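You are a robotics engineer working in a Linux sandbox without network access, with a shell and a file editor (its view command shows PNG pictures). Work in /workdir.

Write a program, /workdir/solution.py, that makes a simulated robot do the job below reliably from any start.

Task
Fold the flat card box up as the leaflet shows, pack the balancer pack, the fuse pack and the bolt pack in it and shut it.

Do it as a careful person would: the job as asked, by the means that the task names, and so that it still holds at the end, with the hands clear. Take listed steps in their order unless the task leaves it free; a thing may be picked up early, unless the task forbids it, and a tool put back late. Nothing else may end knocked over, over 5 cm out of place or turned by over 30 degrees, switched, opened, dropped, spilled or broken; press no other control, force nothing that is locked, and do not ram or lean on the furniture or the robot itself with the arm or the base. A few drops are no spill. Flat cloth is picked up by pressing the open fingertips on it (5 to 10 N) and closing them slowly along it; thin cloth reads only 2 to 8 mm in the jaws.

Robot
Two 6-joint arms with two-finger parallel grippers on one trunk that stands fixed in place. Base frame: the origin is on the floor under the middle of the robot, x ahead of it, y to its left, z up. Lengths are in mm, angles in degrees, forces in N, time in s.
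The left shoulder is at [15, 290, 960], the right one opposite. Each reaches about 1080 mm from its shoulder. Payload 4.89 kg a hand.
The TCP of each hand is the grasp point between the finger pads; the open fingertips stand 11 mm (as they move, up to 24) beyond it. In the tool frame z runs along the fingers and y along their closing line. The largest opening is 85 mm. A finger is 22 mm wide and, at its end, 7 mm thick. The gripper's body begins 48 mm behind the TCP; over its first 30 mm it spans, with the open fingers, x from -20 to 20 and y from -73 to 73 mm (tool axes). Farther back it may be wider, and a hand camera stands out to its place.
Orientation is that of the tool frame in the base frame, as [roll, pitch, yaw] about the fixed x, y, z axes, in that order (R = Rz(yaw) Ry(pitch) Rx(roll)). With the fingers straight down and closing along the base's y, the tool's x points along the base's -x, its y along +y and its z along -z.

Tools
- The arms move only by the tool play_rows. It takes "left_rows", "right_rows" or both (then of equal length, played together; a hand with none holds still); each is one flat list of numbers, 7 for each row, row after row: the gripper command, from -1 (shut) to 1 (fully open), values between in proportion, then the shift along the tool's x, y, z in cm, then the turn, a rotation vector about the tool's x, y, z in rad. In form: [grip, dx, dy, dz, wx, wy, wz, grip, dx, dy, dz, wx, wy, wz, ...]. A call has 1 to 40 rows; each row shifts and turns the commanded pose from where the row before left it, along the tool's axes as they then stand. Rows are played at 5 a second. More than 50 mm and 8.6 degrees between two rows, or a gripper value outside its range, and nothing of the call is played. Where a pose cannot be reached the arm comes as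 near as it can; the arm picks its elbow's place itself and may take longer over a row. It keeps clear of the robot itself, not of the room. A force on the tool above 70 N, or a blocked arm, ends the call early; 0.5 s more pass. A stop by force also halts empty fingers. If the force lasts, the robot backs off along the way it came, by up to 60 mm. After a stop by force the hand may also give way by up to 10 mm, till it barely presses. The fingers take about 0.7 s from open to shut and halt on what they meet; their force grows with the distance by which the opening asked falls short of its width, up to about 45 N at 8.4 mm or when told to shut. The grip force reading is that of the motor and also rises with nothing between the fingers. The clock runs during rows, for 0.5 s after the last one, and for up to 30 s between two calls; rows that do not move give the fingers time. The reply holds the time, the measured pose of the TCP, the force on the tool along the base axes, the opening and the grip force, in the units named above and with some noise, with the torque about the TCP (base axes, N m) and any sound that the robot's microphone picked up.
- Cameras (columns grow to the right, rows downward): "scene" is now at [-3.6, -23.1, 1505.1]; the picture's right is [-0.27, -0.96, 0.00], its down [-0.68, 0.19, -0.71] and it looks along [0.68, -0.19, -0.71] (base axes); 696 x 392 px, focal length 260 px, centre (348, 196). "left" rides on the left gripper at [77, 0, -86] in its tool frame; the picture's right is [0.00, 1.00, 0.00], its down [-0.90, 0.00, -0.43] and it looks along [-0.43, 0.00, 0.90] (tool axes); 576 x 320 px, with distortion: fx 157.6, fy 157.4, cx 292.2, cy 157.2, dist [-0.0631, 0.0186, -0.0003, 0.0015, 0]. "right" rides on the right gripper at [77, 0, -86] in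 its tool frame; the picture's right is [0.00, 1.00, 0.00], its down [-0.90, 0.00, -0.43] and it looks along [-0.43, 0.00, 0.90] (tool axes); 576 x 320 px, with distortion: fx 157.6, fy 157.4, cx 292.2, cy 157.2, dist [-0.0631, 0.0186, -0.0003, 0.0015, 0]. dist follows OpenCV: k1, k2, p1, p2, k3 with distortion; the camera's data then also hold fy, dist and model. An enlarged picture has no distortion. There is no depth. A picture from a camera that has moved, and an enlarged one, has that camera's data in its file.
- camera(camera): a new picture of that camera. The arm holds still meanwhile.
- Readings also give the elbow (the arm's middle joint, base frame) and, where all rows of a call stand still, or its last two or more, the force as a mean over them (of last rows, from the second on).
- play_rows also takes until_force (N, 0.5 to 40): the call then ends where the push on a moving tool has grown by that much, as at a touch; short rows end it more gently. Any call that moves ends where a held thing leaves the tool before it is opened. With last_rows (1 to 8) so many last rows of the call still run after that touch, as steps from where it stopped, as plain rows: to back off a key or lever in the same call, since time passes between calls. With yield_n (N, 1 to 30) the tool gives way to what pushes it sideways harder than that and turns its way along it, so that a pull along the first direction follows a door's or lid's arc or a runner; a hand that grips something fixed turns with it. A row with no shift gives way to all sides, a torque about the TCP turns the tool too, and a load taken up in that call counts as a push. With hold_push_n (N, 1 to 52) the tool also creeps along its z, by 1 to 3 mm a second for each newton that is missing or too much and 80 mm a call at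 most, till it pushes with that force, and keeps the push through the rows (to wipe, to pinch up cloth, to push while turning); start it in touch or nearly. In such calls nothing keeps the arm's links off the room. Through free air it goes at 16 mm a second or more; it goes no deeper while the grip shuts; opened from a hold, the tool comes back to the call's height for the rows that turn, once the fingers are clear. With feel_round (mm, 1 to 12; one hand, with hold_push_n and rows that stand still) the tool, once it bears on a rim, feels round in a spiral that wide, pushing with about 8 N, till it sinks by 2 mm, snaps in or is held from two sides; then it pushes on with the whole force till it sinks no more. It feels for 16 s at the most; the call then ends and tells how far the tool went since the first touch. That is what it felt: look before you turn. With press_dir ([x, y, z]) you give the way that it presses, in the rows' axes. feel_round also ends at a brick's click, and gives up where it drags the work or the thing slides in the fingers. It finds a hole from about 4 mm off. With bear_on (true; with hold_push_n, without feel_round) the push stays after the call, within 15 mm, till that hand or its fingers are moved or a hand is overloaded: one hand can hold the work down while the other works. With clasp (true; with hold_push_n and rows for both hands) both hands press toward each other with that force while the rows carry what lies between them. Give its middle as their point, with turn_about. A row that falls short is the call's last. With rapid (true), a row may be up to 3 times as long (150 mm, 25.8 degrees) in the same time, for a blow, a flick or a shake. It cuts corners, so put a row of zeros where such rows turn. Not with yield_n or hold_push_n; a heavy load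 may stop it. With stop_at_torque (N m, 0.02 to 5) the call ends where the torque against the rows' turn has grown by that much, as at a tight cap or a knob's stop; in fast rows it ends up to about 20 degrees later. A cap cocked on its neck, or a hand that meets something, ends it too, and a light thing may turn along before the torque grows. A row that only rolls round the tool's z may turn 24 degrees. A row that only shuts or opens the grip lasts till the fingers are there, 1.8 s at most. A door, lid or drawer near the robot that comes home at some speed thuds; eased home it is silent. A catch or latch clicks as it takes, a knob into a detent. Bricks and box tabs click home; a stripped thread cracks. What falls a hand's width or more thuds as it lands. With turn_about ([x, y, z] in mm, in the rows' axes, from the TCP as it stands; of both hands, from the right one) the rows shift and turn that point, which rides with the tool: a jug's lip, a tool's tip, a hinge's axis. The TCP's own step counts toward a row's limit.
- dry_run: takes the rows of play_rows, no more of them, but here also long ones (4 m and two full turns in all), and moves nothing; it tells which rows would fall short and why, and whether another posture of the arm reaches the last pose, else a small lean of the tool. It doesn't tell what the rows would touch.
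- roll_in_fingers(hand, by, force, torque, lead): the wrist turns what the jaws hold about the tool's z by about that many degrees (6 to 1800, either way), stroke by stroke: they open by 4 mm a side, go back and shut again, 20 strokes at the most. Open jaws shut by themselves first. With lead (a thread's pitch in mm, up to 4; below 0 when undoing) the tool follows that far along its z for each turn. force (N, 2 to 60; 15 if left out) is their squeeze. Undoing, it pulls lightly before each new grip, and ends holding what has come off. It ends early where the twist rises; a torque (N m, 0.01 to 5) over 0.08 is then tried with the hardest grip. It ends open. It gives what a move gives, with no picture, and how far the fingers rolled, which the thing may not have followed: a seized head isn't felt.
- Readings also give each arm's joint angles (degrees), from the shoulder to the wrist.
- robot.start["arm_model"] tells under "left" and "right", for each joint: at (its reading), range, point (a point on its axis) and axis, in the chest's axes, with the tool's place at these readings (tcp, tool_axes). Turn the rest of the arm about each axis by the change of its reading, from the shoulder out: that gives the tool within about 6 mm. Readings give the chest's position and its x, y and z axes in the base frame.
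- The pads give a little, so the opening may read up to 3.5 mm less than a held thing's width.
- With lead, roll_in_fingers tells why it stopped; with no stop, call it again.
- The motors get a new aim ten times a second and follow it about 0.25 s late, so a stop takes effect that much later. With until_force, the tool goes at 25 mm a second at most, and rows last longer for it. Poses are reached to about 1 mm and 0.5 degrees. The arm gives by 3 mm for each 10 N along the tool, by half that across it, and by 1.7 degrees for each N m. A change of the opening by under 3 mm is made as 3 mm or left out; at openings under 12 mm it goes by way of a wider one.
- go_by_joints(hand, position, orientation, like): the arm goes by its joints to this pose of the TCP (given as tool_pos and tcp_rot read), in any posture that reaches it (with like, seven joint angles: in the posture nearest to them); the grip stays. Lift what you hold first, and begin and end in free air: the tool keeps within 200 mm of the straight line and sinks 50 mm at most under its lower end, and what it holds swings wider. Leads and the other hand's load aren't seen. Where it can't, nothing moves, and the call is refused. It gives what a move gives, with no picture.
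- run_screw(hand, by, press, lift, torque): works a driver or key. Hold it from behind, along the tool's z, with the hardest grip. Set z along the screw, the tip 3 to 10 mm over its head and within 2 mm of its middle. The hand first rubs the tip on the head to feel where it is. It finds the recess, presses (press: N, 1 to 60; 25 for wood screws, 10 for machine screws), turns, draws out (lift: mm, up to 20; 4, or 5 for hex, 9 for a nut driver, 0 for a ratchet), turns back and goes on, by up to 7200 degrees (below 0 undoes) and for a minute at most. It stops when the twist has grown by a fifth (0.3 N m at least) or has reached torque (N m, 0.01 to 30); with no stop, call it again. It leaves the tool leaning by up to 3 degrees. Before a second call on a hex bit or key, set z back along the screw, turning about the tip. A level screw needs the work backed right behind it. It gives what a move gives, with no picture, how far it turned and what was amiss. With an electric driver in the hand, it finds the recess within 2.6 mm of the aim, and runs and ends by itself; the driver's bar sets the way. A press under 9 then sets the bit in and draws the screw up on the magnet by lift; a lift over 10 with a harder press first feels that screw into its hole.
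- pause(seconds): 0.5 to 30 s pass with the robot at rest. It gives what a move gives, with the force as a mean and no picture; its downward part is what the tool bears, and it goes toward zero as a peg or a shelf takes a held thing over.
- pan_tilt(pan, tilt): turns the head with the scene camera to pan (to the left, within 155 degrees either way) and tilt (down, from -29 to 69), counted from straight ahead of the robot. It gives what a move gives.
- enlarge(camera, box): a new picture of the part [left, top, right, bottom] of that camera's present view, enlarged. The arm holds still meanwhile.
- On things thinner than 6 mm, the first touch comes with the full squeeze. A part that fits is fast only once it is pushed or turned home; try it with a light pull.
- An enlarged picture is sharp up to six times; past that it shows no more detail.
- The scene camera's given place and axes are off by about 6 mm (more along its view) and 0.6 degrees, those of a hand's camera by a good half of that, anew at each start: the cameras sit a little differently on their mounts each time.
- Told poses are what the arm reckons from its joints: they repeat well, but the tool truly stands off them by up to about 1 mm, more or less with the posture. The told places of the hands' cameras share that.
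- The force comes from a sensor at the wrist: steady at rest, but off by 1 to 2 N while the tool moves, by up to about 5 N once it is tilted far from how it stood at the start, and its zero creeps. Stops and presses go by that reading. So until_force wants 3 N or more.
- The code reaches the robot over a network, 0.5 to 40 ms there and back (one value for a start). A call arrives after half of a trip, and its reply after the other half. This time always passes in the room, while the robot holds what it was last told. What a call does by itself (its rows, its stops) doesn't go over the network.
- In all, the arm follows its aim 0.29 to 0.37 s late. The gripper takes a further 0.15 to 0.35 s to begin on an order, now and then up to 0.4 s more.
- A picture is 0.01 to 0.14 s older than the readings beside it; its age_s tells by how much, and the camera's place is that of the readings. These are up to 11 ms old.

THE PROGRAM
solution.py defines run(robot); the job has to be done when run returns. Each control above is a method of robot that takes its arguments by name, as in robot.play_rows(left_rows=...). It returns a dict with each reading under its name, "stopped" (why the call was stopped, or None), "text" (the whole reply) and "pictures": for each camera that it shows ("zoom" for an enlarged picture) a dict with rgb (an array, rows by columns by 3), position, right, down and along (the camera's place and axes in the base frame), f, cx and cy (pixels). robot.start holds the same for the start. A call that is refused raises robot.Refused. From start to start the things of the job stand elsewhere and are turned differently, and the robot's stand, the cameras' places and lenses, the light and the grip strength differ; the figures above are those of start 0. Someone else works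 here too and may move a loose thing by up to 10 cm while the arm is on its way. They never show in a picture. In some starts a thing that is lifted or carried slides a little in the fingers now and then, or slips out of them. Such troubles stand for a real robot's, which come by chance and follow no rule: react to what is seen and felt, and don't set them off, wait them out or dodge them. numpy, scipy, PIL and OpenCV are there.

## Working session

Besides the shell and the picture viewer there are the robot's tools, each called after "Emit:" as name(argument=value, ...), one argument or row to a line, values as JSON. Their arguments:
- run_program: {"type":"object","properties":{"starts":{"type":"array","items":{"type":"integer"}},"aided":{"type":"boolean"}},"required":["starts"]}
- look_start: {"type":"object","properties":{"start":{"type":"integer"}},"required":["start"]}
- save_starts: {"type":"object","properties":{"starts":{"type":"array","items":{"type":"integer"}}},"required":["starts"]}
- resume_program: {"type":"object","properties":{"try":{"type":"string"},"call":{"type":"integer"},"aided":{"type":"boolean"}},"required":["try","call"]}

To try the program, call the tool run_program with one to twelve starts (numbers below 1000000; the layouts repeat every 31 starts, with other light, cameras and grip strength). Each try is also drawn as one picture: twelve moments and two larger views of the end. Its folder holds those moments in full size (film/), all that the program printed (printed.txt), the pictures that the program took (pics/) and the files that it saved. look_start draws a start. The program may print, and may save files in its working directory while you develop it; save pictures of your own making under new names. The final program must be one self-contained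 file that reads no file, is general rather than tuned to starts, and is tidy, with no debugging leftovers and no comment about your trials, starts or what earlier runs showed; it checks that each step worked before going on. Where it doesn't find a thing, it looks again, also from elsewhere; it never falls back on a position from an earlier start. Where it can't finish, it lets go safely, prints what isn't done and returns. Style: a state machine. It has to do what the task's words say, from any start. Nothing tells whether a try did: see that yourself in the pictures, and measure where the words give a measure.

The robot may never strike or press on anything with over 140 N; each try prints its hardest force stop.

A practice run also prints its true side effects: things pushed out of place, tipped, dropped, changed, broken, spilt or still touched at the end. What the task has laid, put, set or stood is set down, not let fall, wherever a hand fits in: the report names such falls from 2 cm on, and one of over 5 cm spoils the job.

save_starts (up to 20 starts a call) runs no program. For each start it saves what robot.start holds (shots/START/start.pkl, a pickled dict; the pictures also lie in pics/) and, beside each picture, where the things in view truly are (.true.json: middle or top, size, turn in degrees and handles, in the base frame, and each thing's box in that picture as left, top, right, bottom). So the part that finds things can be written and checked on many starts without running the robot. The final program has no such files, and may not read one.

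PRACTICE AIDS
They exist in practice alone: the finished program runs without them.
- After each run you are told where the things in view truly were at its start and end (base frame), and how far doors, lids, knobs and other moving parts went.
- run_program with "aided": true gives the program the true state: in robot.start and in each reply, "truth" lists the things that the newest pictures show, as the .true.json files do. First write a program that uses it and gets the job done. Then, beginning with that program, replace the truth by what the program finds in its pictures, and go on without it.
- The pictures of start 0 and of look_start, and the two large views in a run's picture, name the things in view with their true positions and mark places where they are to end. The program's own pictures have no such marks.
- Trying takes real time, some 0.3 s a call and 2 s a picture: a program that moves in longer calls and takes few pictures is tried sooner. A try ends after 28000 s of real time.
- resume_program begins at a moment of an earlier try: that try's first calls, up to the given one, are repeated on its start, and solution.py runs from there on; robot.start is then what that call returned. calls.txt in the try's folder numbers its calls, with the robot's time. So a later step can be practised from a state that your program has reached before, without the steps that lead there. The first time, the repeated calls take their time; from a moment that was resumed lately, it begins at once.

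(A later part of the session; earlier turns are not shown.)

```bash
cd /workdir && cat src/4_table.py && sed -n 1,330p src/5_job.py
```

```text
# ---------------------------------------------------------------- the table and the ways over it

def without_specks(mask, size=3):
    return cv2.morphologyEx(mask.astype(np.uint8), cv2.MORPH_OPEN, np.ones((size, size), np.uint8)) > 0


def table_top(view, grid, box):
    """The cells where the top of the table that the box lies on shows."""
    rgb = view.colours(view.project(grid.points))
    top, by_box = view.kinds(rgb)["table"], grid.distance(grid.cover(box.shapes(), view.position)) < 25
    if (top & by_box).sum() < 30:
        raise Trouble("the table is not to be seen")
    top = without_specks(top & (rgb[..., 2] > 0.6 * np.median(rgb[top & by_box, 2])))
    labels = cv2.connectedComponents((top | by_box).astype(np.uint8))[1]
    return top & (labels == labels[grid.cells(box.origin)])


class Table:
    """The table's front edge and left end, its free top, and the heights of what else stands about."""

    def __init__(self, view, box, packs):
        self.z = box.origin[2]
        self.grid = grid = Grid(box.origin[:2] - vec(500, 700), box.origin[:2] + vec(500, 800), self.z, 4)
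        top, white = table_top(view, grid, box), view.kinds(view.colours(view.project(grid.points)))["white"]
        shapes = [shape for thing in (box, *packs) for shape in thing.shapes()]
        covered = grid.distance(grid.cover(shapes, view.position)) < 14
        x, y = grid.points[..., 0], grid.points[..., 1]

        columns = np.flatnonzero(top.sum(0) > 20)
        rows = top.argmax(0)[columns]
        bare = ~covered[rows, columns]
        self.slope, self.front = siegelslopes(x[rows, columns][bare] - 2, y[rows, columns][bare])
        self.left_end = np.median(np.where(top, y, -1e4).max(1)[top.sum(1) > 20])

        depth = x - self.front - self.slope * y
        beside = y > self.left_end - 6
        other = without_specks(~(top | covered | beside & white) & (depth > 15), 5)
        self.heights = other * np.where(beside, 50.0, np.minimum(20 + 3 * grid.cell * other.cumsum(0), 320))
        self.room = np.minimum(grid.distance(other), np.minimum(depth + 10, self.left_end + 22 - y))

    def place(self, box, depth, y):
        """The box square to the front edge, with the middle of its floor so far behind it."""
        return box.placed(vec(self.front + self.slope * y + depth, y, self.z), 180 - math.degrees(self.slope))

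    def within_reach(self):
        """How far to the right the left hand gets along the edge while it stays upright."""
        return 420 - math.sqrt(max(900 ** 2 - self.front ** 2, 0))

    def folding_place(self, box):
        return self.place(box, 56, np.clip(self.within_reach() - 50, self.left_end - 370, self.left_end - 213))

    def lid_place(self, box, depth=54):
        return self.place(box, depth, np.clip(self.within_reach() + 10, self.left_end - 260, self.left_end - 100))

    def packing_place(self, box):
        return self.lid_place(box, 98)


Grasp = namedtuple("Grasp", "hand quarter lean opening")
SQUEEZE = 4
HOVER = 35
LEANS = 0, 8, -8, 15, -15, 25, -25, 34, -35, -45, -52


def grasp_pose(pack, grasp, opening=0, rise=0):
    """The hand on a pack: its camera toward one of the pack's four sides, leaning that way."""
    width = pack.size[1 - grasp.quarter % 2]
    R = turn(Z, pack.yaw + 90 * grasp.quarter) @ leaning(0, grasp.lean)
    height = max(pack.size[2] - 18, 0) + 4.5 + PAD_HALF_WIDTH * abs(sin_cos(grasp.lean)[0])
    return Pose(pack.origin + Z * (height + rise) - R[:, 2] * tip_reach(width), R, min(width + opening, FULL_GRIP))


class Planner:
    """Finds grasps, places and ways that keep a hand and its load clear of everything; the back ears give a little."""

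    def __init__(self, table, box, others):
        self.table, self.others = table, list(others)
        self.box = box.bent({name: min(angle, 87) for name, angle in box.angles.items() if "back ear" in name})
        heights = table.heights.copy()
        for pack in self.others:
            heights[table.grid.cover(pack.shapes())] = pack.origin[2] + pack.size[2] - table.z
        self.heights = cv2.dilate(heights, np.ones((3, 3), np.uint8))

    def clear(self, hand, poses, margin, load=()):
        if not all(hand.reaches(pose) for pose in poses):
            return False
        body = np.array([*hand_points(poses[-1].grip), *load])
        points = np.concatenate([pose.p + body @ pose.R.T for pose in poses])
        above = points[:, 2] - self.table.z - self.heights[self.table.grid.cells(points)]
        return above.min() > margin and self.box.clearance(points) > margin

    def way(self, hand, start, goal, pack=None):
        """The lowest clear way between two poses, with the pack that is held at the start; or None."""
        load = (pack.corners() - start.p) @ start.R if pack else ()
        nearer = [pose.p + unit(hand.shoulder - pose.p) * 120 + Z * 40 for pose in (start, goal)]
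        over_box = [self.box.to_base(point) for point in ((-190, 0, 120), (0, -40, 150), (0, -40, 260))]
        detours = [[], *[[point] for point in nearer + over_box], [nearer[0], over_box[2]], [over_box[2], nearer[1]]]
        for detour in detours:
            for height in (60, 105, 150):
                ends = [pose._replace(p=vec(*pose.p[:2], max(pose.p[2], self.table.z + height))) for pose in (start, goal)]
                corners = np.array([ends[0].p, *detour, ends[1].p])
                gone = np.r_[0, np.linalg.norm(np.diff(corners, axis=0), axis=1).cumsum()]
                count = max(math.ceil(gone[-1] / 20), steps_between(start, goal, 20, 8))
                line = np.transpose([np.interp(np.linspace(0, gone[-1], count + 1)[1:], gone, axis) for axis in corners.T])
                poses = [pose._replace(p=p) for pose, p in zip(hand.sweep(*ends, count), line)]
                if self.clear(hand, poses, 10, load):
                    return [ends[0], *poses]
        return None

    def grasps(self, hands, pack, leans=LEANS, quarters=range(4)):
        """The grasps that fit a pack, the most upright first."""
        for lean in leans:
            for hand in hands:
                for quarter in sorted(quarters, key=lambda k: abs(wrap(pack.yaw + 90 * k - 180))):
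                    for opening in (24, 9):
                        grasp = Grasp(hand, quarter, lean, opening)
                        if self.fits(pack, grasp, opening):
                            yield grasp
                            break

    def fits(self, pack, grasp, opening):
        return self.clear(grasp.hand, [grasp_pose(pack, grasp, opening, rise) for rise in (0, 15, 30, 45)], 1)

    def transfer(self, hands, pack, places):
        """A grasp and one of the places that the pack can be carried to with it; or None."""
        for grasp in self.grasps(hands, pack):
            fitting = (place for place in places if self.fits(place, grasp, 6))
            for place in islice(fitting, 4):
                if self.way(grasp.hand, grasp_pose(pack, grasp), grasp_pose(place, grasp), pack):
                    return grasp, place
        return None

    def free_places(self, hands, pack, keep_off, near):
        """Places on the table, off the marked cells, where a pack can be taken the way that it goes into the box."""
        grid = self.table.grid
        free = (self.table.room > 25) & ~keep_off
        for other in self.others:
            free &= grid.distance(grid.cover(other.shapes())) > 22
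        points = grid.points[::6, ::6][(grid.distance(~free) > min(pack.size[:2]) / 2)[::6, ::6]]
        points = sorted(points, key=lambda point: np.linalg.norm(point - near) + np.linalg.norm(point - pack.origin) / 2)
        places = (pack.placed(point, pack.yaw + change) for point in points[:80] for change in (0, 30, -30, 60, -60, 90))
        quarters = (0, 2) if pack.name == "balancer" else (1, 3)
        handy = (place for place in places
                 if free[grid.cells(place.corners())].all() and any(self.grasps(hands, place, LEANS[:7], quarters)))
        return [place.placed(place.origin, place.yaw + flip) for place in islice(handy, 60) for flip in (0, 180)]


# ---------------------------------------------------------------- the job

TABLE_HEIGHT = 740           # a first guess; the hand feels for the real one
SET_ROWS = 24                # rows for which a crease is held bent so that it takes a set
FLOOR_HOLD = vec(0, -35, 3), leaning(-35)
BACK_HOLD = vec(0, 50, 3), leaning(38)
WALL_PRESS = vec(-40, -68, RIM + 2), turn(Z, 35) @ leaning(45)
TRAY_HOLD = vec(0, 10, 3), leaning(-30, 0, 90)


class Lever:
    """A closed fingertip that works a panel round its crease from outside."""

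    def __init__(self, box, name, along, R):
        panel = PANELS[name]
        self.box, self.R, self.out, self.length = box, R, panel.out, panel.length
        self.hinge = panel.hinge + panel.along * along
        self.point = lowest_tip(R) - (panel.out @ R) * (PAD_HALF_WIDTH, PAD_THICKNESS, 0)
        self.flare = FINGER_FLARE * abs(panel.out @ R[:, 1])

    def at(self, out, up, lean=0):
        return self.box.pose(self.hinge + self.out * out + Z * up, turn(np.cross(Z, self.out), lean) @ self.R, self.point)

    def arc(self, angle, radius, lean=0):
        s, c = sin_cos(angle)
        return self.at(radius * c + HALF_CARD * s, radius * s - HALF_CARD * c, lean)

    def under(self, angle, lean, lap=13):
        """The panel's edge rides on the leaning finger until the fingertip meets its face."""
        if angle >= 90 - lean + self.flare:
            return self.arc(angle, self.length - lap, lean)
        (s, c), (lean_s, lean_c) = sin_cos(angle), sin_cos(lean - self.flare)
        return self.at(self.length * c + HALF_CARD * s - lap * lean_s, self.length * s - HALF_CARD * c - lap * lean_c, lean)


class Job:
    """The state machine. Each state looks, does what is still to do, and checks the outcome."""

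    def __init__(self, robot):
        self.robot = robot
        self.arms = Arms(robot)
        self.left, self.right = self.arms.hands
        self.scene = Camera(robot, "scene")
        self.eyes = {hand: Camera(robot, hand.name, hand) for hand in self.arms.hands}
        self.box = Box(vec(850, -200, TABLE_HEIGHT), 180)
        self.table = None
        self.packs = {}
        self.states = {
            "find the box and the packs": self.survey,
            "check the head's camera against the flat box": lambda: self.calibrate(self.right),
            "lay the flat box along the table's edge": self.lay_out,
            "check all cameras against the flat box": lambda: self.calibrate(self.right, self.left),
            "fold the sides up": self.fold_sides,
            "fold the back ears in": self.fold_back_ears,
            "fold the far front ear in": self.fold_far_front_ear,
            "fold the near front ear in": self.fold_near_front_ear,
            "crease the top of the front wall": self.crease_inner_wall,
            "raise the front wall": self.raise_front_wall,
            "roll the front wall over and lock it": self.close_front,
            "fold the lid's wings and flap": self.fold_lid_edges,
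            "raise the back wall": self.raise_back_wall,
            "pack the three packs": self.pack,
            "shut the lid": self.shut,
        }

    def run(self):
        to_do, failures = list(self.states), Counter()
        while to_do:
            state = to_do[0]
            try:
                self.states[state]()
                to_do.pop(0)
            except (Trouble, self.robot.Refused) as trouble:
                print(f"Could not {state}: {trouble}")
                self.let_go()
                failures[state] += 1
                if failures[state] > 3:
                    print("Not done:", "; ".join(to_do))
                    return
        print("The box is folded, packed and shut.")

    # ------------------------------------------------------------ getting about

    def above(self, height):
        return self.box.origin[2] + height

    def other(self, hand):
        return self.right if hand is self.left else self.left

    def upright(self, hand, point, roll=0):
        """The hand's orientation, in the box's axes, as upright as its reach allows at a point of the box."""
        tip = self.box.to_base(point)
        return self.box.axes.T @ hand.lean_to_reach(tip, self.box.axes @ leaning(0, 0, roll), np.cross(tip - hand.shoulder, Z))

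    def hovering(self, hand, point, roll=0):
        return self.box.pose(point, self.upright(hand, point, roll), Z * tip_reach(0), FULL_GRIP)

    def resting(self, hand):
        place = (480, 300) if hand is self.left else (400, -540)
        return Pose(vec(*place, self.above(260)), leaning(0, 0, 180), hand.aim.grip)

    def stand_clear(self, *hands):
        for hand in hands or self.arms.hands:
            self.release(hand)
            if np.linalg.norm(hand.aim.p - self.resting(hand).p) > 20:
                self.go(hand, self.resting(hand))

    def go(self, hand, goal):
        """Takes an empty hand to a pose, round whatever is known to stand in the way."""
        way = self.table and self.planner().way(hand, hand.aim, goal)
        if way:
            self.arms.move({hand: way[::2] + way[-1:]})
        else: print('NOWAY', hand.name, hand.aim.p.round(), goal.p.round())
        self.arms.travel({hand: goal}, self.above(0 if way else 260))

    def release(self, hand):
        if hand.bearing is not None:
            self.arms.lift(hand, 100)

    def fingertip(self, hand, point, R, height):
        """The closed hand at some height over a point of the box, leaning no more than it must."""
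        R = self.box.axes.T @ hand.lean_to_reach(self.box.to_base(point + Z * 50), self.box.axes @ R, self.box.axes @ Y)
        return self.box.pose(vec(*point[:2], height), R, lowest_tip(R))

    def press_on(self, hand, point, R, force):
        self.arms.move({hand: [self.fingertip(hand, point, R, z) for z in (90, *(point[2] + vec(9, 2, -1)))]})
        self.arms.bear(hand, force, point)

    def hold(self, hand, point, R, force):
        """Holds the box down with a closed fingertip, after a last look at where it lies."""
        if hand.bearing is not None and np.allclose(hand.bearing, point):
            return
        self.release(hand)
        for _ in range(3):
            aimed = self.box.origin
            self.arms.travel({hand: self.fingertip(hand, point, R, 90)}, self.above(115))
            self.look()
            if np.linalg.norm(self.box.origin - aimed) < 8:
                return self.press_on(hand, point, R, force)
        raise Trouble("the box does not stay where it was seen")

    def let_go(self):
        """Sets down what is held, and takes the hands off the work, the one that holds the box last."""
        for hand in sorted(self.arms.hands, key=lambda hand: hand.bearing is not None):
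            try:
                hand.sync()
                if hand.loaded:
                    self.arms.feel(hand, hand.shifted(Z * (self.above(15) - hand.p[2])), 4, step=4)
                    hand.loaded = False
                if 3 < hand.width < 75:
                    self.arms.move({hand: [hand.gripping(hand.width + 10)]}, still=3)
                if hand.p[2] < self.above(200):
                    self.arms.lift(hand, 90)
            except (Trouble, self.robot.Refused) as trouble:
                print(f"The {hand.name} hand could not let go: {trouble}")
        try:
            self.stand_clear()
        except (Trouble, self.robot.Refused) as trouble:
            print(f"The hands could not stand clear: {trouble}")

    # ------------------------------------------------------------ looking

    def look(self, expected=None, check=()):
        """Measures the box anew: creases near their expected angles, those to check at any angle."""
        expected = expected or {}
        box = self.box.bent(expected)
        loose = [*expected, *check]
        for reach in (0, 130):
            view = self.scene.look_at(box.corners(), 20 + reach)
            if reach:
                _, box = match(view, box, "card", reach, box.yaw + np.arange(-40, 41, 2), 4)
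                view = self.scene.look_at(box.corners(), 20)
            fitted = box.bent({})
            fit_box([view], fitted, loose)
            for name in check:
                scan_angle([view], fitted, name, 0, 115)
            if fit_box([view], fitted, loose, (3, 2, 1.5)) > 0.75:
                self.box = fitted
                return
        raise Trouble("the box is not to be seen in the shape that it should have")

    def look_over_table(self):
        """With the hands aside, finds the packs wherever they are."""
        self.stand_clear()
        for pan in (None, 10, -35):
            if pan is not None:
                self.turn_head(pan)
            view = self.scene.look_at(self.table_corners, 30)
            middle, reach = self.table_corners.mean(0), np.ptp(self.table_corners, axis=0)[:2] / 2 + 20
            packs = {name: find_pack(view, Pack(name, middle, 0), reach) for name in PACK_SIZES}
            packs = {name: pack or self.packs.get(name) for name, pack in packs.items()}
            if all(packs.values()):
                self.packs = packs
                return view
        raise Trouble("not all three packs are to be seen")

    def turn_head(self, pan):
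        self.robot.pan_tilt(pan=pan, tilt=43)
        return self.scene.overview()

    def spot(self, hand, pack, reach):
        """Looks for a pack with a hand's camera."""
        return find_pack(self.eyes[hand].look_at(pack.corners(), reach), pack, reach)

    def planner(self, pack=None):
        return Planner(self.table, self.box, [other for other in self.packs.values() if other is not pack])

    # ------------------------------------------------------------ states: making ready

    def survey(self):
        self.arms.travel({hand: self.resting(hand) for hand in self.arms.hands}, self.above(260))
        for pan in (-15, 25, -55):
            view = self.turn_head(pan)
            score, box = match(view, self.box, "card", vec(400, 700), range(0, 360, 6), 8)
            if score > 0.6:
                break
        else:
            raise Trouble("the flat box is not to be seen")
        view.learn_table_colour(self.round_about(box))
        grid = Grid(box.origin - 700, box.origin + 700, box.origin[2], 8)
        top = grid.points[table_top(view, grid, box)]
        low, high = np.percentile(top, (0.3, 99.7), axis=0)
        self.table_corners = np.array([(x, y, low[2]) for x in (low[0], high[0]) for y in (low[1], high[1])])
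        view = self.look_over_table()
        _, self.box = match(view, box, "card", 24, box.yaw + np.arange(-5, 6), 3)
        fit_box([view], self.box)
        self.table = Table(view, self.box, self.packs.values())
        self.feel_height()

    @staticmethod
    def round_about(box):
        return box.to_base([(175 * c, 60 + 290 * s, 0) for s, c in map(sin_cos, range(360))])

    def feel_height(self):
        hand, point = self.right, self.box.to_base((-20, 150, 3))
        R = hand.lean_to_reach(point + Z * 80, leaning(0, 0, 180), -Y)
        tip = R @ lowest_tip(R)
        self.arms.travel({hand: Pose(point + Z * 30 - tip, R, 0)}, self.above(100))
        if not self.arms.feel(hand, hand.shifted(-Z * 70), 4, step=3):
            raise Trouble("the flat box is not to be felt")
        self.table.z = self.box.origin[2] = self.table_corners[:, 2] = hand.p[2] + tip[2] - 2.5

    def lay_out(self):
        """Moves the packs out of the way and slides the flat box to where it will be folded."""
        grid = self.table.grid
        for _ in range(12):
            goal = self.table.folding_place(self.box)
            needed = self.work_area(goal)
            in_the_way = [pack for pack in self.packs.values() if needed[grid.cells(pack.corners())].any()]
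            if not in_the_way and self.is_at(goal):
                return
            spots = {self.left: (vec(40, -110, 3), leaning(-20)), self.right: (vec(20, 170, 3), leaning(0))}
            if np.linalg.norm((self.box.to_base(spots[self.left][0]) - self.left.shoulder)[:2]) > 1010:
                spots = {self.right: (vec(20, 30, 3), leaning(0))}
            if not in_the_way:
                self.slide(goal, spots)
            elif not any(self.park(pack, grid.distance(needed) < 8) for pack in in_the_way):
                self.slide(self.clear_of_packs(goal), spots)
            self.look()
        raise Trouble("the flat box does not come to its place")

    def work_area(self, goal):
        """The cells that the box will pass over, and those beside it where fingers will come down."""
        grid = self.table.grid
        tray = np.concatenate([goal.shapes()[0], self.table.packing_place(self.box).shapes()[0]])
        fingers = [goal.to_base(line) for line in ([(0, -193, 0), (0, -200, 0)], [(-146, -115, 0), (-146, 115, 0)])]
        fingers.append(self.table.lid_place(self.box).to_base([(-134, 186, 0), (-134, 243, 0)]))
        return (grid.distance(self.swept(goal) | grid.cover([tray])) < 16) | (grid.distance(grid.cover(fingers)) < 40)

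    def swept(self, goal):
        shift, swing = goal.origin - self.box.origin, wrap(goal.yaw - self.box.yaw)
        return self.table.grid.cover([shape for t in np.linspace(0, 1.1, 9) for shape in
                                      self.box.placed(self.box.origin + shift * t, self.box.yaw + swing * t).shapes()])

    def clear_of_packs(self, goal):
        """The nearest place along the edge that the flat box can be slid to without meeting a pack."""
        cells = self.table.grid.cells(np.concatenate([pack.corners() for pack in self.packs.values()]))
        places = [goal.placed(goal.to_base(Y * shift), goal.yaw) for shift in range(0, 260, 20)]
        return max(places, key=lambda place: min(self.table.grid.distance(self.swept(place))[cells].min(), 15))

    def is_at(self, goal):
        off = goal.to_own(self.box.origin)
        return abs(off[0]) < 6 and abs(off[1]) < 12 and abs(wrap(goal.yaw - self.box.yaw)) < 2

    def slide(self, goal, spots):
        """Presses fingertips on the box and draws it along; they slip a little, so they go farther."""
        downs, ends = {}, {}
        for hand, (point, R) in spots.items():
            self.release(hand)
            start = self.box.to_base(point)
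            end = start + 1.1 * (goal.to_base(point) - start)
            R = goal.axes @ R
            for place in (start, end):
                R = hand.lean_to_reach(place + Z * 60, R, np.cross(place - hand.shoulder, Z))
            downs[hand], ends[hand] = (Pose(place - Z * 8 - R @ lowest_tip(R), R, 0) for place in (start, end))
        self.arms.travel({hand: pose._replace(p=pose.p + Z * 18) for hand, pose in downs.items()}, self.above(105))
        self.arms.move({hand: [pose] for hand, pose in downs.items()}, step=5, still=1)
        self.arms.move({hand: [Pose(p, pose.R, 0) for p in np.linspace(hand.aim.p, pose.p, 14)] for hand, pose in ends.items()}, still=1)
        self.arms.move({hand: [hand.shifted(Z * 15), hand.shifted(Z * 85)] for hand in spots})

    def bring_to(self, goal, spots):
        for _ in range(4):
            if self.is_at(goal):
                return
            self.slide(goal, spots)
            self.look()
        raise Trouble("the box does not slide to its place")

    def calibrate(self, *hands):
        """Each hand looks at the flat box from opposite sides, which shows how every camera sits."""
        stands = {self.left: ((40, -120, -80), (20, -20, 80)), self.right: ((30, 0, 80), (30, 150, -80))}
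        views = []
        for hand in hands:
            self.stand_clear(self.other(hand))
            for x, y, roll in stands[hand]:
                self.go(hand, self.hovering(hand, (x, y, 120), roll))
                views.append(self.eyes[hand].look_at(self.box.corners(), 25))
                views[-1].learn_table_colour(self.round_about(self.box))
        self.stand_clear()
        seen = self.scene.look_at(self.box.corners(), 20)
        fit_box([seen], self.box)
        _, box = match(views[0], self.box, "card", 40, self.box.yaw + np.arange(-2, 3), 2)
        if fit_box(views, box, windows=(10, 7, 4, 2.5, 1.5, 1.5), calibrate=True) < 0.7:
            raise Trouble("the hands' pictures do not agree")
        self.scene.error[:3] += (box.origin - self.box.origin) @ seen.axes
        seen.correct()
        if fit_box([*views, seen], box, windows=(6, 4, 2.5, 1.5, 1.5, 1.5), calibrate=True) < 0.7:
            raise Trouble("the cameras' pictures do not agree")
```

```bash
cd /workdir && sed -n 330,760p src/5_job.py
```

```text
            raise Trouble("the cameras' pictures do not agree")
        self.box = box
        self.table = Table(self.look_over_table(), self.box, self.packs.values())

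    # ------------------------------------------------------------ states: folding

    def pry(self, hand, lever, angle, preload=6):
        """Sets a fingertip on the table, wedges it against a flat panel's edge and lifts that."""
        length = lever.length
        self.arms.travel({hand: lever.at(length + 10, 7)}, self.above(115))
        if not self.arms.feel(hand, lever.at(length + 10, -10), 3.5):
            raise Trouble("the table is not to be felt")
        table_felt = Z * (hand.aim.p[2] - lever.at(length, -1).p[2])
        lever.hinge = lever.hinge + table_felt
        self.arms.move({hand: [lever.arc(0, length - preload)]}, step=4, still=2)
        way = [lever.arc(a, length - preload) for a in np.linspace(0, angle, int(angle / 5) + 1)]
        way += way[-1:] * 4 + [lever.arc(a, length - 3) for a in np.linspace(angle, 0.55 * angle, 5)]
        self.arms.move({hand: way + [lever.arc(angle / 2, length + 14)]})
        lever.hinge = lever.hinge - table_felt

    def crease(self, hand, pose_at, start, end, back_to):
        """Bends a crease well past its angle, holds it there and lets it spring back gently."""
        self.arms.move({hand: [pose_at(a) for a in np.linspace(start, end, int((end - start) / 8) + 2)]},
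                       step=12, still=SET_ROWS)
        self.arms.move({hand: [pose_at(a) for a in np.linspace(end, back_to, int((end - back_to) / 8) + 2)]})

    def lean_at_edge(self, x):
        """How far the right hand may lean toward the robot there before its arm folds up on itself."""
        return np.clip((self.box.to_base(X * x)[0] - 370) / 4, 18, 35)

    def lift_edge(self, hand, R, name, out, angles_at, end):
        """Bends a crease by a finger under the edge of a panel that stands out over the table."""
        def pose_at(angle, gap=0):
            return self.box.bent(angles_at(angle)).touching(name, out, 82, R, gap)

        first, outside = pose_at(0, 3), self.box.axes @ X * 28
        self.arms.travel({hand: first._replace(p=first.p + outside)}, self.above(115))
        self.arms.move({hand: [first]}, step=12)
        self.crease(hand, pose_at, 0, end, 0.4 * end)
        self.arms.move({hand: [hand.shifted(outside * 1.5), hand.shifted(outside * 1.5 + Z * 70)]})

    def fold_up(self, name, along, overbend):
        """Folds a side or a wing with the right hand. The near ones stand out over the table's edge."""
        hand, angle, near = self.right, self.box.angles[name], name.startswith("near")
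        lever, lean = Lever(self.box, name, along, leaning(30)), self.lean_at_edge(150) * near
        if not near and angle < 18:
            self.pry(hand, Lever(self.box, name, along - 20, leaning(30)), 58)
            angle, height = 24, 0
        else:
            height = 115
        first = lever.under(angle - 6, lean)
        self.arms.travel({hand: first._replace(p=first.p + self.box.axes @ lever.out * 16)}, self.above(height))
        self.crease(hand, lambda a: lever.under(a, lean), angle - 6, overbend, 65)
        away = self.box.axes @ lever.out * 20
        self.arms.move({hand: [hand.shifted(away), hand.shifted(away + Z * 65)]})

    def fold_ear(self, hand, name, overbend):
        """Sweeps an upright fingertip round the end of a side, taking the ear with it."""
        outward, onward = PANELS[PANELS[name].parent].out, PANELS[name].out
        hinge = outward * (SIDE_X + 15 * sin_cos(self.box.angles[PANELS[name].parent])[1]) + onward * EAR_Y + Z * 16
        R = self.upright(hand, hinge + outward * 62 + onward * 42 + Z * 70)
        tip = finger_points(0) - Z * tip_reach(0)
        tip = tip[tip[:, 2] > -7.5] @ R.T

        def pose_at(angle, gap=0):
            s, c = sin_cos(angle)
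            normal = outward * c + onward * s
            point = hinge + (onward * c - outward * s) * 42 + normal * (HALF_CARD + gap - (tip @ normal).min())
            return self.box.pose(point, R, Z * tip_reach(0))

        angle = self.box.angles[name] - 5 if self.box.angles[name] > 20 else -25
        self.arms.travel({hand: pose_at(angle, 22 + 40 * abs(R[0, 2]))}, self.above(110))
        self.crease(hand, pose_at, angle, overbend, overbend - 25)
        last = pose_at(overbend - 60)
        self.arms.move({hand: [last._replace(p=last.p + Z * 65)]}, step=10)

    def fold_until(self, names, least, hand, aside, fold):
        """Folds each panel, and again with more overbend while it springs back too far."""
        for extra in (0, 6, 12):
            short = [name for name in names if self.box.angles[name] < least]
            for name in short:
                fold(name, extra)
            self.step_aside(hand, aside)
            ears = [name for name in NAMES if PANELS[name].parent in short]
            self.look({**dict.fromkeys(short, least + 5), **dict.fromkeys(ears, -20)}, names)
            if all(self.box.angles[name] >= least - extra / 3 for name in names):
                return
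        raise Trouble(f"the {' and the '.join(names)} did not stay folded")

    def step_aside(self, hand, y):
        self.arms.travel({hand: Pose(self.box.to_base((40, y, 140)), self.box.axes @ leaning(-15 * hand.side), 0)},
                         self.above(115))

    def fold_sides(self):
        names = ["near side", "far side"]
        self.look(check=names)
        self.hold(self.left, *FLOOR_HOLD, 40)
        self.fold_until(names, 84, self.right, 190, lambda name, extra: self.fold_up(name, 35, 167 + extra / 2))

    def fold_back_ears(self):
        self.hold(self.left, *FLOOR_HOLD, 40)
        self.fold_until(["far back ear", "near back ear"], 90, self.right, 240,
                        lambda name, extra: self.fold_ear(self.right, name, 166 + extra))

    def fold_far_front_ear(self):
        self.hold(self.left, vec(45, -160, 3), leaning(-30, 10), 40)
        self.fold_front_ear(self.right, "far")

    def fold_near_front_ear(self):
        self.hand_over()
        self.fold_front_ear(self.left, "near")

    def fold_front_ear(self, hand, where):
        """Folding the ear tips its side out, so the side is stood up again."""
        side = f"{where} side"

        def fold(name, extra):
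            self.fold_ear(hand, name, 143 + extra)
            R = self.upright(hand, PANELS[side].out * 125 + vec(0, -45, 90))
            start, end, off = (self.box.bent({side: angle}).touching(side, 46, -45, R) for angle in (66, 96, 76))
            self.arms.travel({hand: start}, self.above(110))
            self.arms.move({hand: [end, end, end, off, off._replace(p=off.p + Z * 24)]}, step=6)

        self.fold_until([f"{where} front ear"], 77, hand, -240 * hand.side, fold)

    def hand_over(self, spot=BACK_HOLD, force=35):
        """The right hand takes over holding the box."""
        if self.right.bearing is None:
            self.release(self.left)
            self.step_aside(self.left, -240)
        self.hold(self.right, *spot, force)

    def crease_inner_wall(self):
        """Bends the outer of the wall's two top creases alone; the other gives when the wall is rolled."""
        for y, bend, least in ((-134, 60, 15), (-86, 146, 65)):
            if self.box.angles["inner wall"] < least:
                self.hand_over((vec(0, y, 3), leaning(44)), 45)
                self.lift_edge(self.left, leaning(-20, 48), "inner wall", 38, lambda a: {"inner wall": a}, bend)
                self.step_aside(self.left, -240)
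                self.look({"inner wall": least + 15, "front wall": 1}, ["inner wall"])
            if self.box.angles["inner wall"] < least:
                raise Trouble("the inner wall did not stay bent")

    def raise_front_wall(self):
        self.hand_over()
        self.lift_edge(self.left, leaning(-20, 48), "front wall", 40, lambda a: {"front wall": a}, 84)
        self.step_aside(self.left, -240)
        self.look({"front wall": 48}, ["front wall"])
        if self.box.angles["front wall"] < 30:
            raise Trouble("the front wall did not stay up")

    def close_front(self):
        if not self.front_is_locked():
            self.hand_over()
            try:
                self.roll_front()
                self.lock_front()
            finally:
                self.leave_front()
            if not self.front_is_locked():
                raise Trouble("the front wall sprang open again")

    def front_is_locked(self):
        """Tries the locked and the sprung shape on the picture; only a locked wall stays upright."""
        locked, sprung = ({"front wall": wall, "wall top": top, "inner wall": inner} for wall, top, inner in ((90, 83, 96), (48, 20, 74)))
        view = self.scene.look_at(self.box.corners(), 20)
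        self.look(max(locked, sprung, key=lambda shape: fit_box([view], self.box.bent(shape), list(shape))))
        return self.box.angles["front wall"] >= 80

    def roll_front(self):
        """Raises the front wall, straddles it and closes the jaws, which rolls it over the ears."""
        hand, box = self.left, self.box
        tilt = box.axes.T @ hand.lean_to_reach(box.to_base((0, -50, 40)), box.axes @ leaning(0, 8), box.axes @ Y) @ leaning(0).T

        def outer_tip(y, z, grip, lean):
            return box.pose(vec(50, y, z), tilt @ leaning(-lean), vec(0, grip / 2, tip_reach(grip)), grip)

        def raising(angle):
            s, c = sin_cos(angle)
            return outer_tip(FRONT_Y - 48 * c, HALF_CARD + 48 * s, 46, np.clip(105 - angle, 20, 55))

        way = [raising(angle) for angle in np.linspace(box.angles["front wall"] - 10, 93, 10)]
        self.arms.travel({hand: way[0]._replace(p=way[0].p - box.axes @ Y * 32)}, self.above(115))
        self.arms.move({hand: way}, step=10, still=2)
        self.arms.move({hand: [outer_tip(-72, 40, 46, 20), outer_tip(-72.5, 35, 46, 10)]}, step=4, twist=3)
        for y, z, grip, lean in ((-73, 35, 40, 8), (-73.5, 27, 31, 8), (-74, 20, 22, 7), (-75, 16, 16, 5), (-75.5, 16, 9, 0)):
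            squeeze = grip if lean else 0
            way = [hand.gripping(squeeze)] * 2 + [outer_tip(y, z, grip, lean)._replace(grip=squeeze)]
            self.arms.move({hand: way}, step=3, twist=3, still=2 if lean else 6)
            if hand.width > grip + 11:
                raise Trouble("the front wall does not roll over")

    def lock_front(self):
        """Presses on the rolled wall while the left jaws work its tabs to their slots."""
        left, right, clicks = self.left, self.right, self.arms.clicks
        self.arms.lift(right, 95)
        self.press_on(right, *WALL_PRESS, 30)
        for force in (42, 52, 52):
            for grip in (9, 3, 10, 7, 13, 3, 10):
                self.arms.move({left: [left.gripping(grip)]}, still=5)
                if self.arms.clicks >= clicks + 2:
                    self.box.angles.update(dict.fromkeys(("near side", "far side", "near front ear", "far front ear"), 89.5))
                    return
            self.arms.bear(right, force, right.bearing)
        self.arms.lift(right, 45)
        self.press_on(right, *BACK_HOLD, 30)
        raise Trouble("the tabs did not click home")

    def leave_front(self):
        """The jaws open wide, so that they come free even of a wall that springs open."""
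        hand = self.left
        self.arms.move({hand: [hand.gripping(FULL_GRIP)]}, still=5)
        self.arms.move({hand: [hand.shifted(Z * 70), hand.shifted(self.box.axes @ vec(0, -170, 100))]}, step=25)
        self.release(self.right)
        self.step_aside(self.right, 170)

    def fold_lid_edges(self):
        self.bring_to(self.table.lid_place(self.box), {self.left: TRAY_HOLD, self.right: (vec(0, 210, 3), leaning(10))})
        self.step_aside(self.right, 330)
        self.hold(self.left, vec(0, 170, 3), leaning(-35), 40)
        self.fold_until(["near wing", "far wing"], 88, self.right, 360, lambda name, extra: self.fold_up(name, 31, 162 + extra))
        hand = self.right
        for bend in (100, 108, 116):
            if self.box.angles["flap"] > 43:
                return
            lever = Lever(self.box, "flap", 0, leaning(0))
            if self.box.angles["flap"] < 25:
                self.pry(hand, lever, 75, 7)
            else:
                self.arms.travel({hand: lever.arc(35, lever.length + 14)}, self.above(115))
            self.arms.move({hand: [lever.at(lever.length + 10, 11, FINGER_FLARE)]})
            self.crease(hand, lambda a: lever.under(a, FINGER_FLARE), 30, bend, 35)
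            self.arms.move({hand: [lever.at(60, 30, 20), lever.at(70, 90, 10)]})
            self.look({"flap": 50}, ["flap"])
        raise Trouble("the flap does not stay bent")

    def raise_back_wall(self):
        """Lifts the lid by its overhanging edge, close to the back wall, so that only that crease bends."""
        if self.box.angles["back wall"] < 30:
            self.hold(self.left, *TRAY_HOLD, 40)
            self.lift_edge(self.right, leaning(20, self.lean_at_edge(100)), "lid", 70,
                           lambda a: {"back wall": a, "lid": min(a / 3, 8)}, 91)
            self.arms.move({self.right: [self.right.shifted(self.box.axes @ vec(0, 140, 60))]})
            self.look({"back wall": 45, "lid": 3}, ["back wall"])
        if self.box.angles["back wall"] < 30:
            raise Trouble("the back wall does not stay up")
        self.bring_to(self.table.packing_place(self.box), {self.left: TRAY_HOLD})

    # ------------------------------------------------------------ states: packing

    def carry(self, pack, grasp, place):
        """Takes a pack to a place. If it has been moved or slips, it only finds out where it is now."""
        hand, name = grasp.hand, pack.name
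        self.stand_clear(self.other(hand))
        self.go(hand, grasp_pose(pack, grasp, grasp.opening, HOVER))
        seen = self.spot(hand, pack, 25)
        if seen and seen.size == pack.size and np.linalg.norm(seen.origin - pack.origin) < 28:
            change = wrap(seen.yaw - pack.yaw, 180)
            self.packs[name] = pack = seen.placed(seen.origin, pack.yaw + change)
            if not self.planner(pack).fits(pack, grasp, grasp.opening):
                return
            if self.pick_up(pack, grasp) and self.set_down(pack, grasp, place):
                pack = place
        else:
            pack = seen or pack
        self.arms.move({hand: [hand.shifted(Z * max(0, self.above(105) - hand.aim.p[2]))]}, still=1)
        self.find_again(hand, pack)

    def pick_up(self, pack, grasp):
        hand, pose = grasp.hand, grasp_pose(pack, grasp)
        self.arms.move({hand: [grasp_pose(pack, grasp, grasp.opening, 20)]}, step=15, still=1)
        if self.arms.feel(hand, grasp_pose(pack, grasp, grasp.opening), 6, step=5):
            return False
        self.arms.move({hand: [pose._replace(grip=pose.grip - SQUEEZE)]}, still=4)
        hand.loaded = abs(hand.width - pose.grip) < SQUEEZE - 1.2
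        if not hand.loaded:
            self.arms.move({hand: [grasp_pose(pack, grasp, grasp.opening)]}, still=3)
        return hand.loaded

    def set_down(self, pack, grasp, place):
        hand = grasp.hand
        start, goal = (grasp_pose(where, grasp, -SQUEEZE) for where in (pack, place))
        way = self.planner(pack).way(hand, start, goal, pack)
        if not way:
            raise Trouble(f"there is no clear way for the {pack.name} pack")
        try:
            self.arms.move({hand: way}, step=25, still=2)
            over = place.placed(place.origin + way[-1].p - goal.p, place.yaw)
            held = hand.width > goal.grip + 1 and (self.spot(hand, over, 25) or over)
            if not held:
                raise Slipped
            untwist = turn(Z, wrap(place.yaw - held.yaw, 180))
            goal = Pose(place.origin + untwist @ (hand.p - held.origin), untwist @ goal.R, goal.grip)
            hand.sync()
            self.arms.move({hand: [goal._replace(p=vec(*goal.p[:2], hand.p[2])), goal._replace(p=goal.p + Z * 22)]}, step=20)
            self.arms.feel(hand, goal._replace(p=goal.p - Z * 4), 4, step=3)
        except Slipped:
            hand.loaded = False
            return False
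        hand.loaded = False
        self.arms.move({hand: [hand.gripping(goal.grip + SQUEEZE + 6)]}, still=3)
        return True

    def find_again(self, hand, pack):
        """Finds a pack: where it should be, else anywhere on the table, else in the box."""
        found = self.spot(hand, pack, 40)
        if not found:
            self.stand_clear()
            view = self.scene.look_at(self.table_corners, 30)
            middle, reach = self.table_corners.mean(0), np.ptp(self.table_corners, axis=0)[:2] / 2 + 20
            found = find_pack(view, pack.placed(middle, 0), reach) or self.look_into_box().get(pack.name)
        if not found:
            raise Trouble(f"the {pack.name} pack is not to be seen")
        self.packs[pack.name] = found

    def look_into_box(self):
        self.stand_clear(self.right)
        self.go(self.left, self.hovering(self.left, (-20, -10, 110)))
        view = self.eyes[self.left].look_at(self.box.shapes()[0], 15)
        return {name: find_pack(view, Pack(name, self.box.to_base(Z * 3), 0), 80) for name in PACK_SIZES}

    def park(self, pack, keep_off):
        """Moves a pack to a free place on the table, if there is one."""
        planner = self.planner(pack)
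        near = self.table.packing_place(self.box).to_base((0, -100, 0))
        plan = planner.transfer(self.arms.hands, pack, planner.free_places(self.arms.hands, pack, keep_off, near))
        if plan:
            self.carry(pack, *plan)
        return bool(plan)

    def is_packed(self, pack):
        """Whether it lies flat on the box's floor, clear of where the wings and the flap come in."""
        corners = self.box.to_own(pack.corners())
        return pack.size == PACK_SIZES[pack.name] and (np.abs(corners[:, :2] - (0, 4)) < (80, 58)).all()

    def pack(self):
        """The balancer pack goes in the middle and the others beside it, all lying front to back."""
        for _ in range(14):
            self.look()
            waiting = [pack for pack in self.packs.values() if not self.is_packed(pack)]
            if not waiting:
                inside = self.look_into_box()
                for name, pack in inside.items():
                    if pack:
                        self.packs[name] = pack
                    else:
                        self.find_again(self.left, self.packs[name])
                if all(pack and self.is_packed(pack) for pack in inside.values()):
                    return
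            elif not any(self.stow(pack) for pack in waiting):
                grid, lid = self.table.grid, self.box.shapes()[NAMES.index("lid")]
                keep_off = (grid.distance(grid.cover(self.box.shapes())) < 30) | (grid.distance(grid.cover([lid])) < 110)
                if not any(self.park(pack, keep_off) for pack in waiting):
                    raise Trouble(f"no hand gets at the {waiting[0].name} pack")
        raise Trouble("the packs do not come to lie in the box")

    def stow(self, pack):
        planner = self.planner(pack)
        slots = [pack.placed(self.box.to_base((x, 1, 3)), self.box.yaw + yaw)
                 for x in ((0,) if pack.name == "balancer" else (-52, 52)) for yaw in (90, -90)]
        slots = [slot for slot in slots if all(np.linalg.norm(slot.origin - other.origin) > 42 for other in planner.others)]
        plan = planner.transfer(self.arms.hands, pack, slots)
        if plan:
            self.carry(pack, *plan)
        return bool(plan)

    # ------------------------------------------------------------ states: shutting

    def shut(self):
        self.stand_clear(self.right)
        self.tip_lid_over()
        self.tuck_flap()
        self.arms.move({self.right: [self.on_lid(a) for a in np.linspace(77, 92, 8)]}, still=SET_ROWS)
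        self.arms.move({self.right: [self.right.shifted(self.box.axes @ shift) for shift in (vec(0, 6, 10), vec(0, 60, 150))]}, step=25)
        self.stand_clear()
        self.look({"back wall": 88, "lid": 92, "flap": 88})
        if abs(self.box.angles["back wall"] + self.box.angles["lid"] - 180) > 5:
            raise Trouble("the lid does not stay down")

    def tip_lid_over(self):
        """Pushes the back wall upright and the lid over the box, while the left hand holds the front."""
        left, right = self.left, self.right
        self.hold(left, vec(0, -71, RIM), leaning(-55), 35)

        def pose_at(wall, lid, lean, grip=0, gap=0):
            return self.box.bent({"back wall": wall, "lid": lid}).touching("lid", 82, 0, leaning(lean), gap, grip, 1)

        wall, lid = self.box.angles["back wall"], self.box.angles["lid"]
        first = pose_at(wall, lid, 72, gap=22)
        self.arms.travel({right: first._replace(p=first.p + self.box.axes @ X * 170)}, 0)
        way = [first] + [pose_at(*state) for state in np.linspace((wall, lid, 72), (89, max(lid, 9), 61), 12)]
        way += [pose_at(89, a, np.interp(a, (9, 60), (61, 30)), np.interp(a, (9, 35), (0, FULL_GRIP)))
                for a in np.linspace(max(lid, 9), 55, 13)]
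        self.arms.move({right: way}, step=25, still=2)
        self.arms.lift(left, 24)
        self.arms.move({left: [left.shifted(self.box.axes @ vec(0, -85, 10))], right: [way[-1]]}, step=20)
        self.arms.move({right: [self.on_lid(a) for a in (58, 61, 64)]}, still=2)
        self.look({"back wall": 89, "lid": 64, "flap": self.box.angles["flap"]})

    def on_lid(self, angle):
        """The right hand wide open, one fingertip behind the back wall and the other on the lid."""
        s, c = sin_cos(90 - angle)
        lean = 90 - angle + math.degrees(math.asin((HALF_CARD + 14.5 * c - s) / FULL_GRIP))
        return self.box.pose(vec(0, BACK_Y + 1, 42), leaning(lean), vec(0, -FULL_GRIP / 2, tip_reach(FULL_GRIP)), FULL_GRIP)

    def tuck_flap(self):
        """The left fingertip bends the flap's edge in past the front wall and guides it down like a shoehorn."""
        left, right, R = self.left, self.right, leaning(-5, 0, -90)
        R = self.box.axes.T @ left.lean_to_reach(self.box.to_base((0, -70, 70)), self.box.axes @ R, self.box.axes @ Y)

        def horn(y, z):
            return self.box.pose(vec(0, y, z), R, vec(-PAD_HALF_WIDTH, 0, tip_reach(0)))

        def flap_edge(angle):
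            return self.box.to_own(self.box.bent({"flap": angle}).shapes()[NAMES.index("flap")][1])[1:]

        edges = [flap_edge(a) for a in np.arange(self.box.angles["flap"], 125, 5)]
        way = [horn(y - 2, max(z - 15, RIM + 3)) for y, z in edges if y < -60]
        way.append(horn(-60, RIM + 3))
        self.arms.travel({left: horn(edges[0][0] - 35, edges[0][1] - 15)}, 0)
        self.arms.move({left: way, right: [self.on_lid(65)]}, step=4, still=2)
        self.arms.move({left: way[-1:], right: [self.on_lid(a) for a in (69, 73, 75, 77)]}, step=3, still=2)
        jammed = right.force[2] > 12
        self.arms.move({left: [horn(-90, RIM + 6), horn(-140, 110)], right: [right.aim]}, step=12)
        if jammed:
            raise Trouble("the flap caught on the front wall")


def run(robot):
    Job(robot).run()
```

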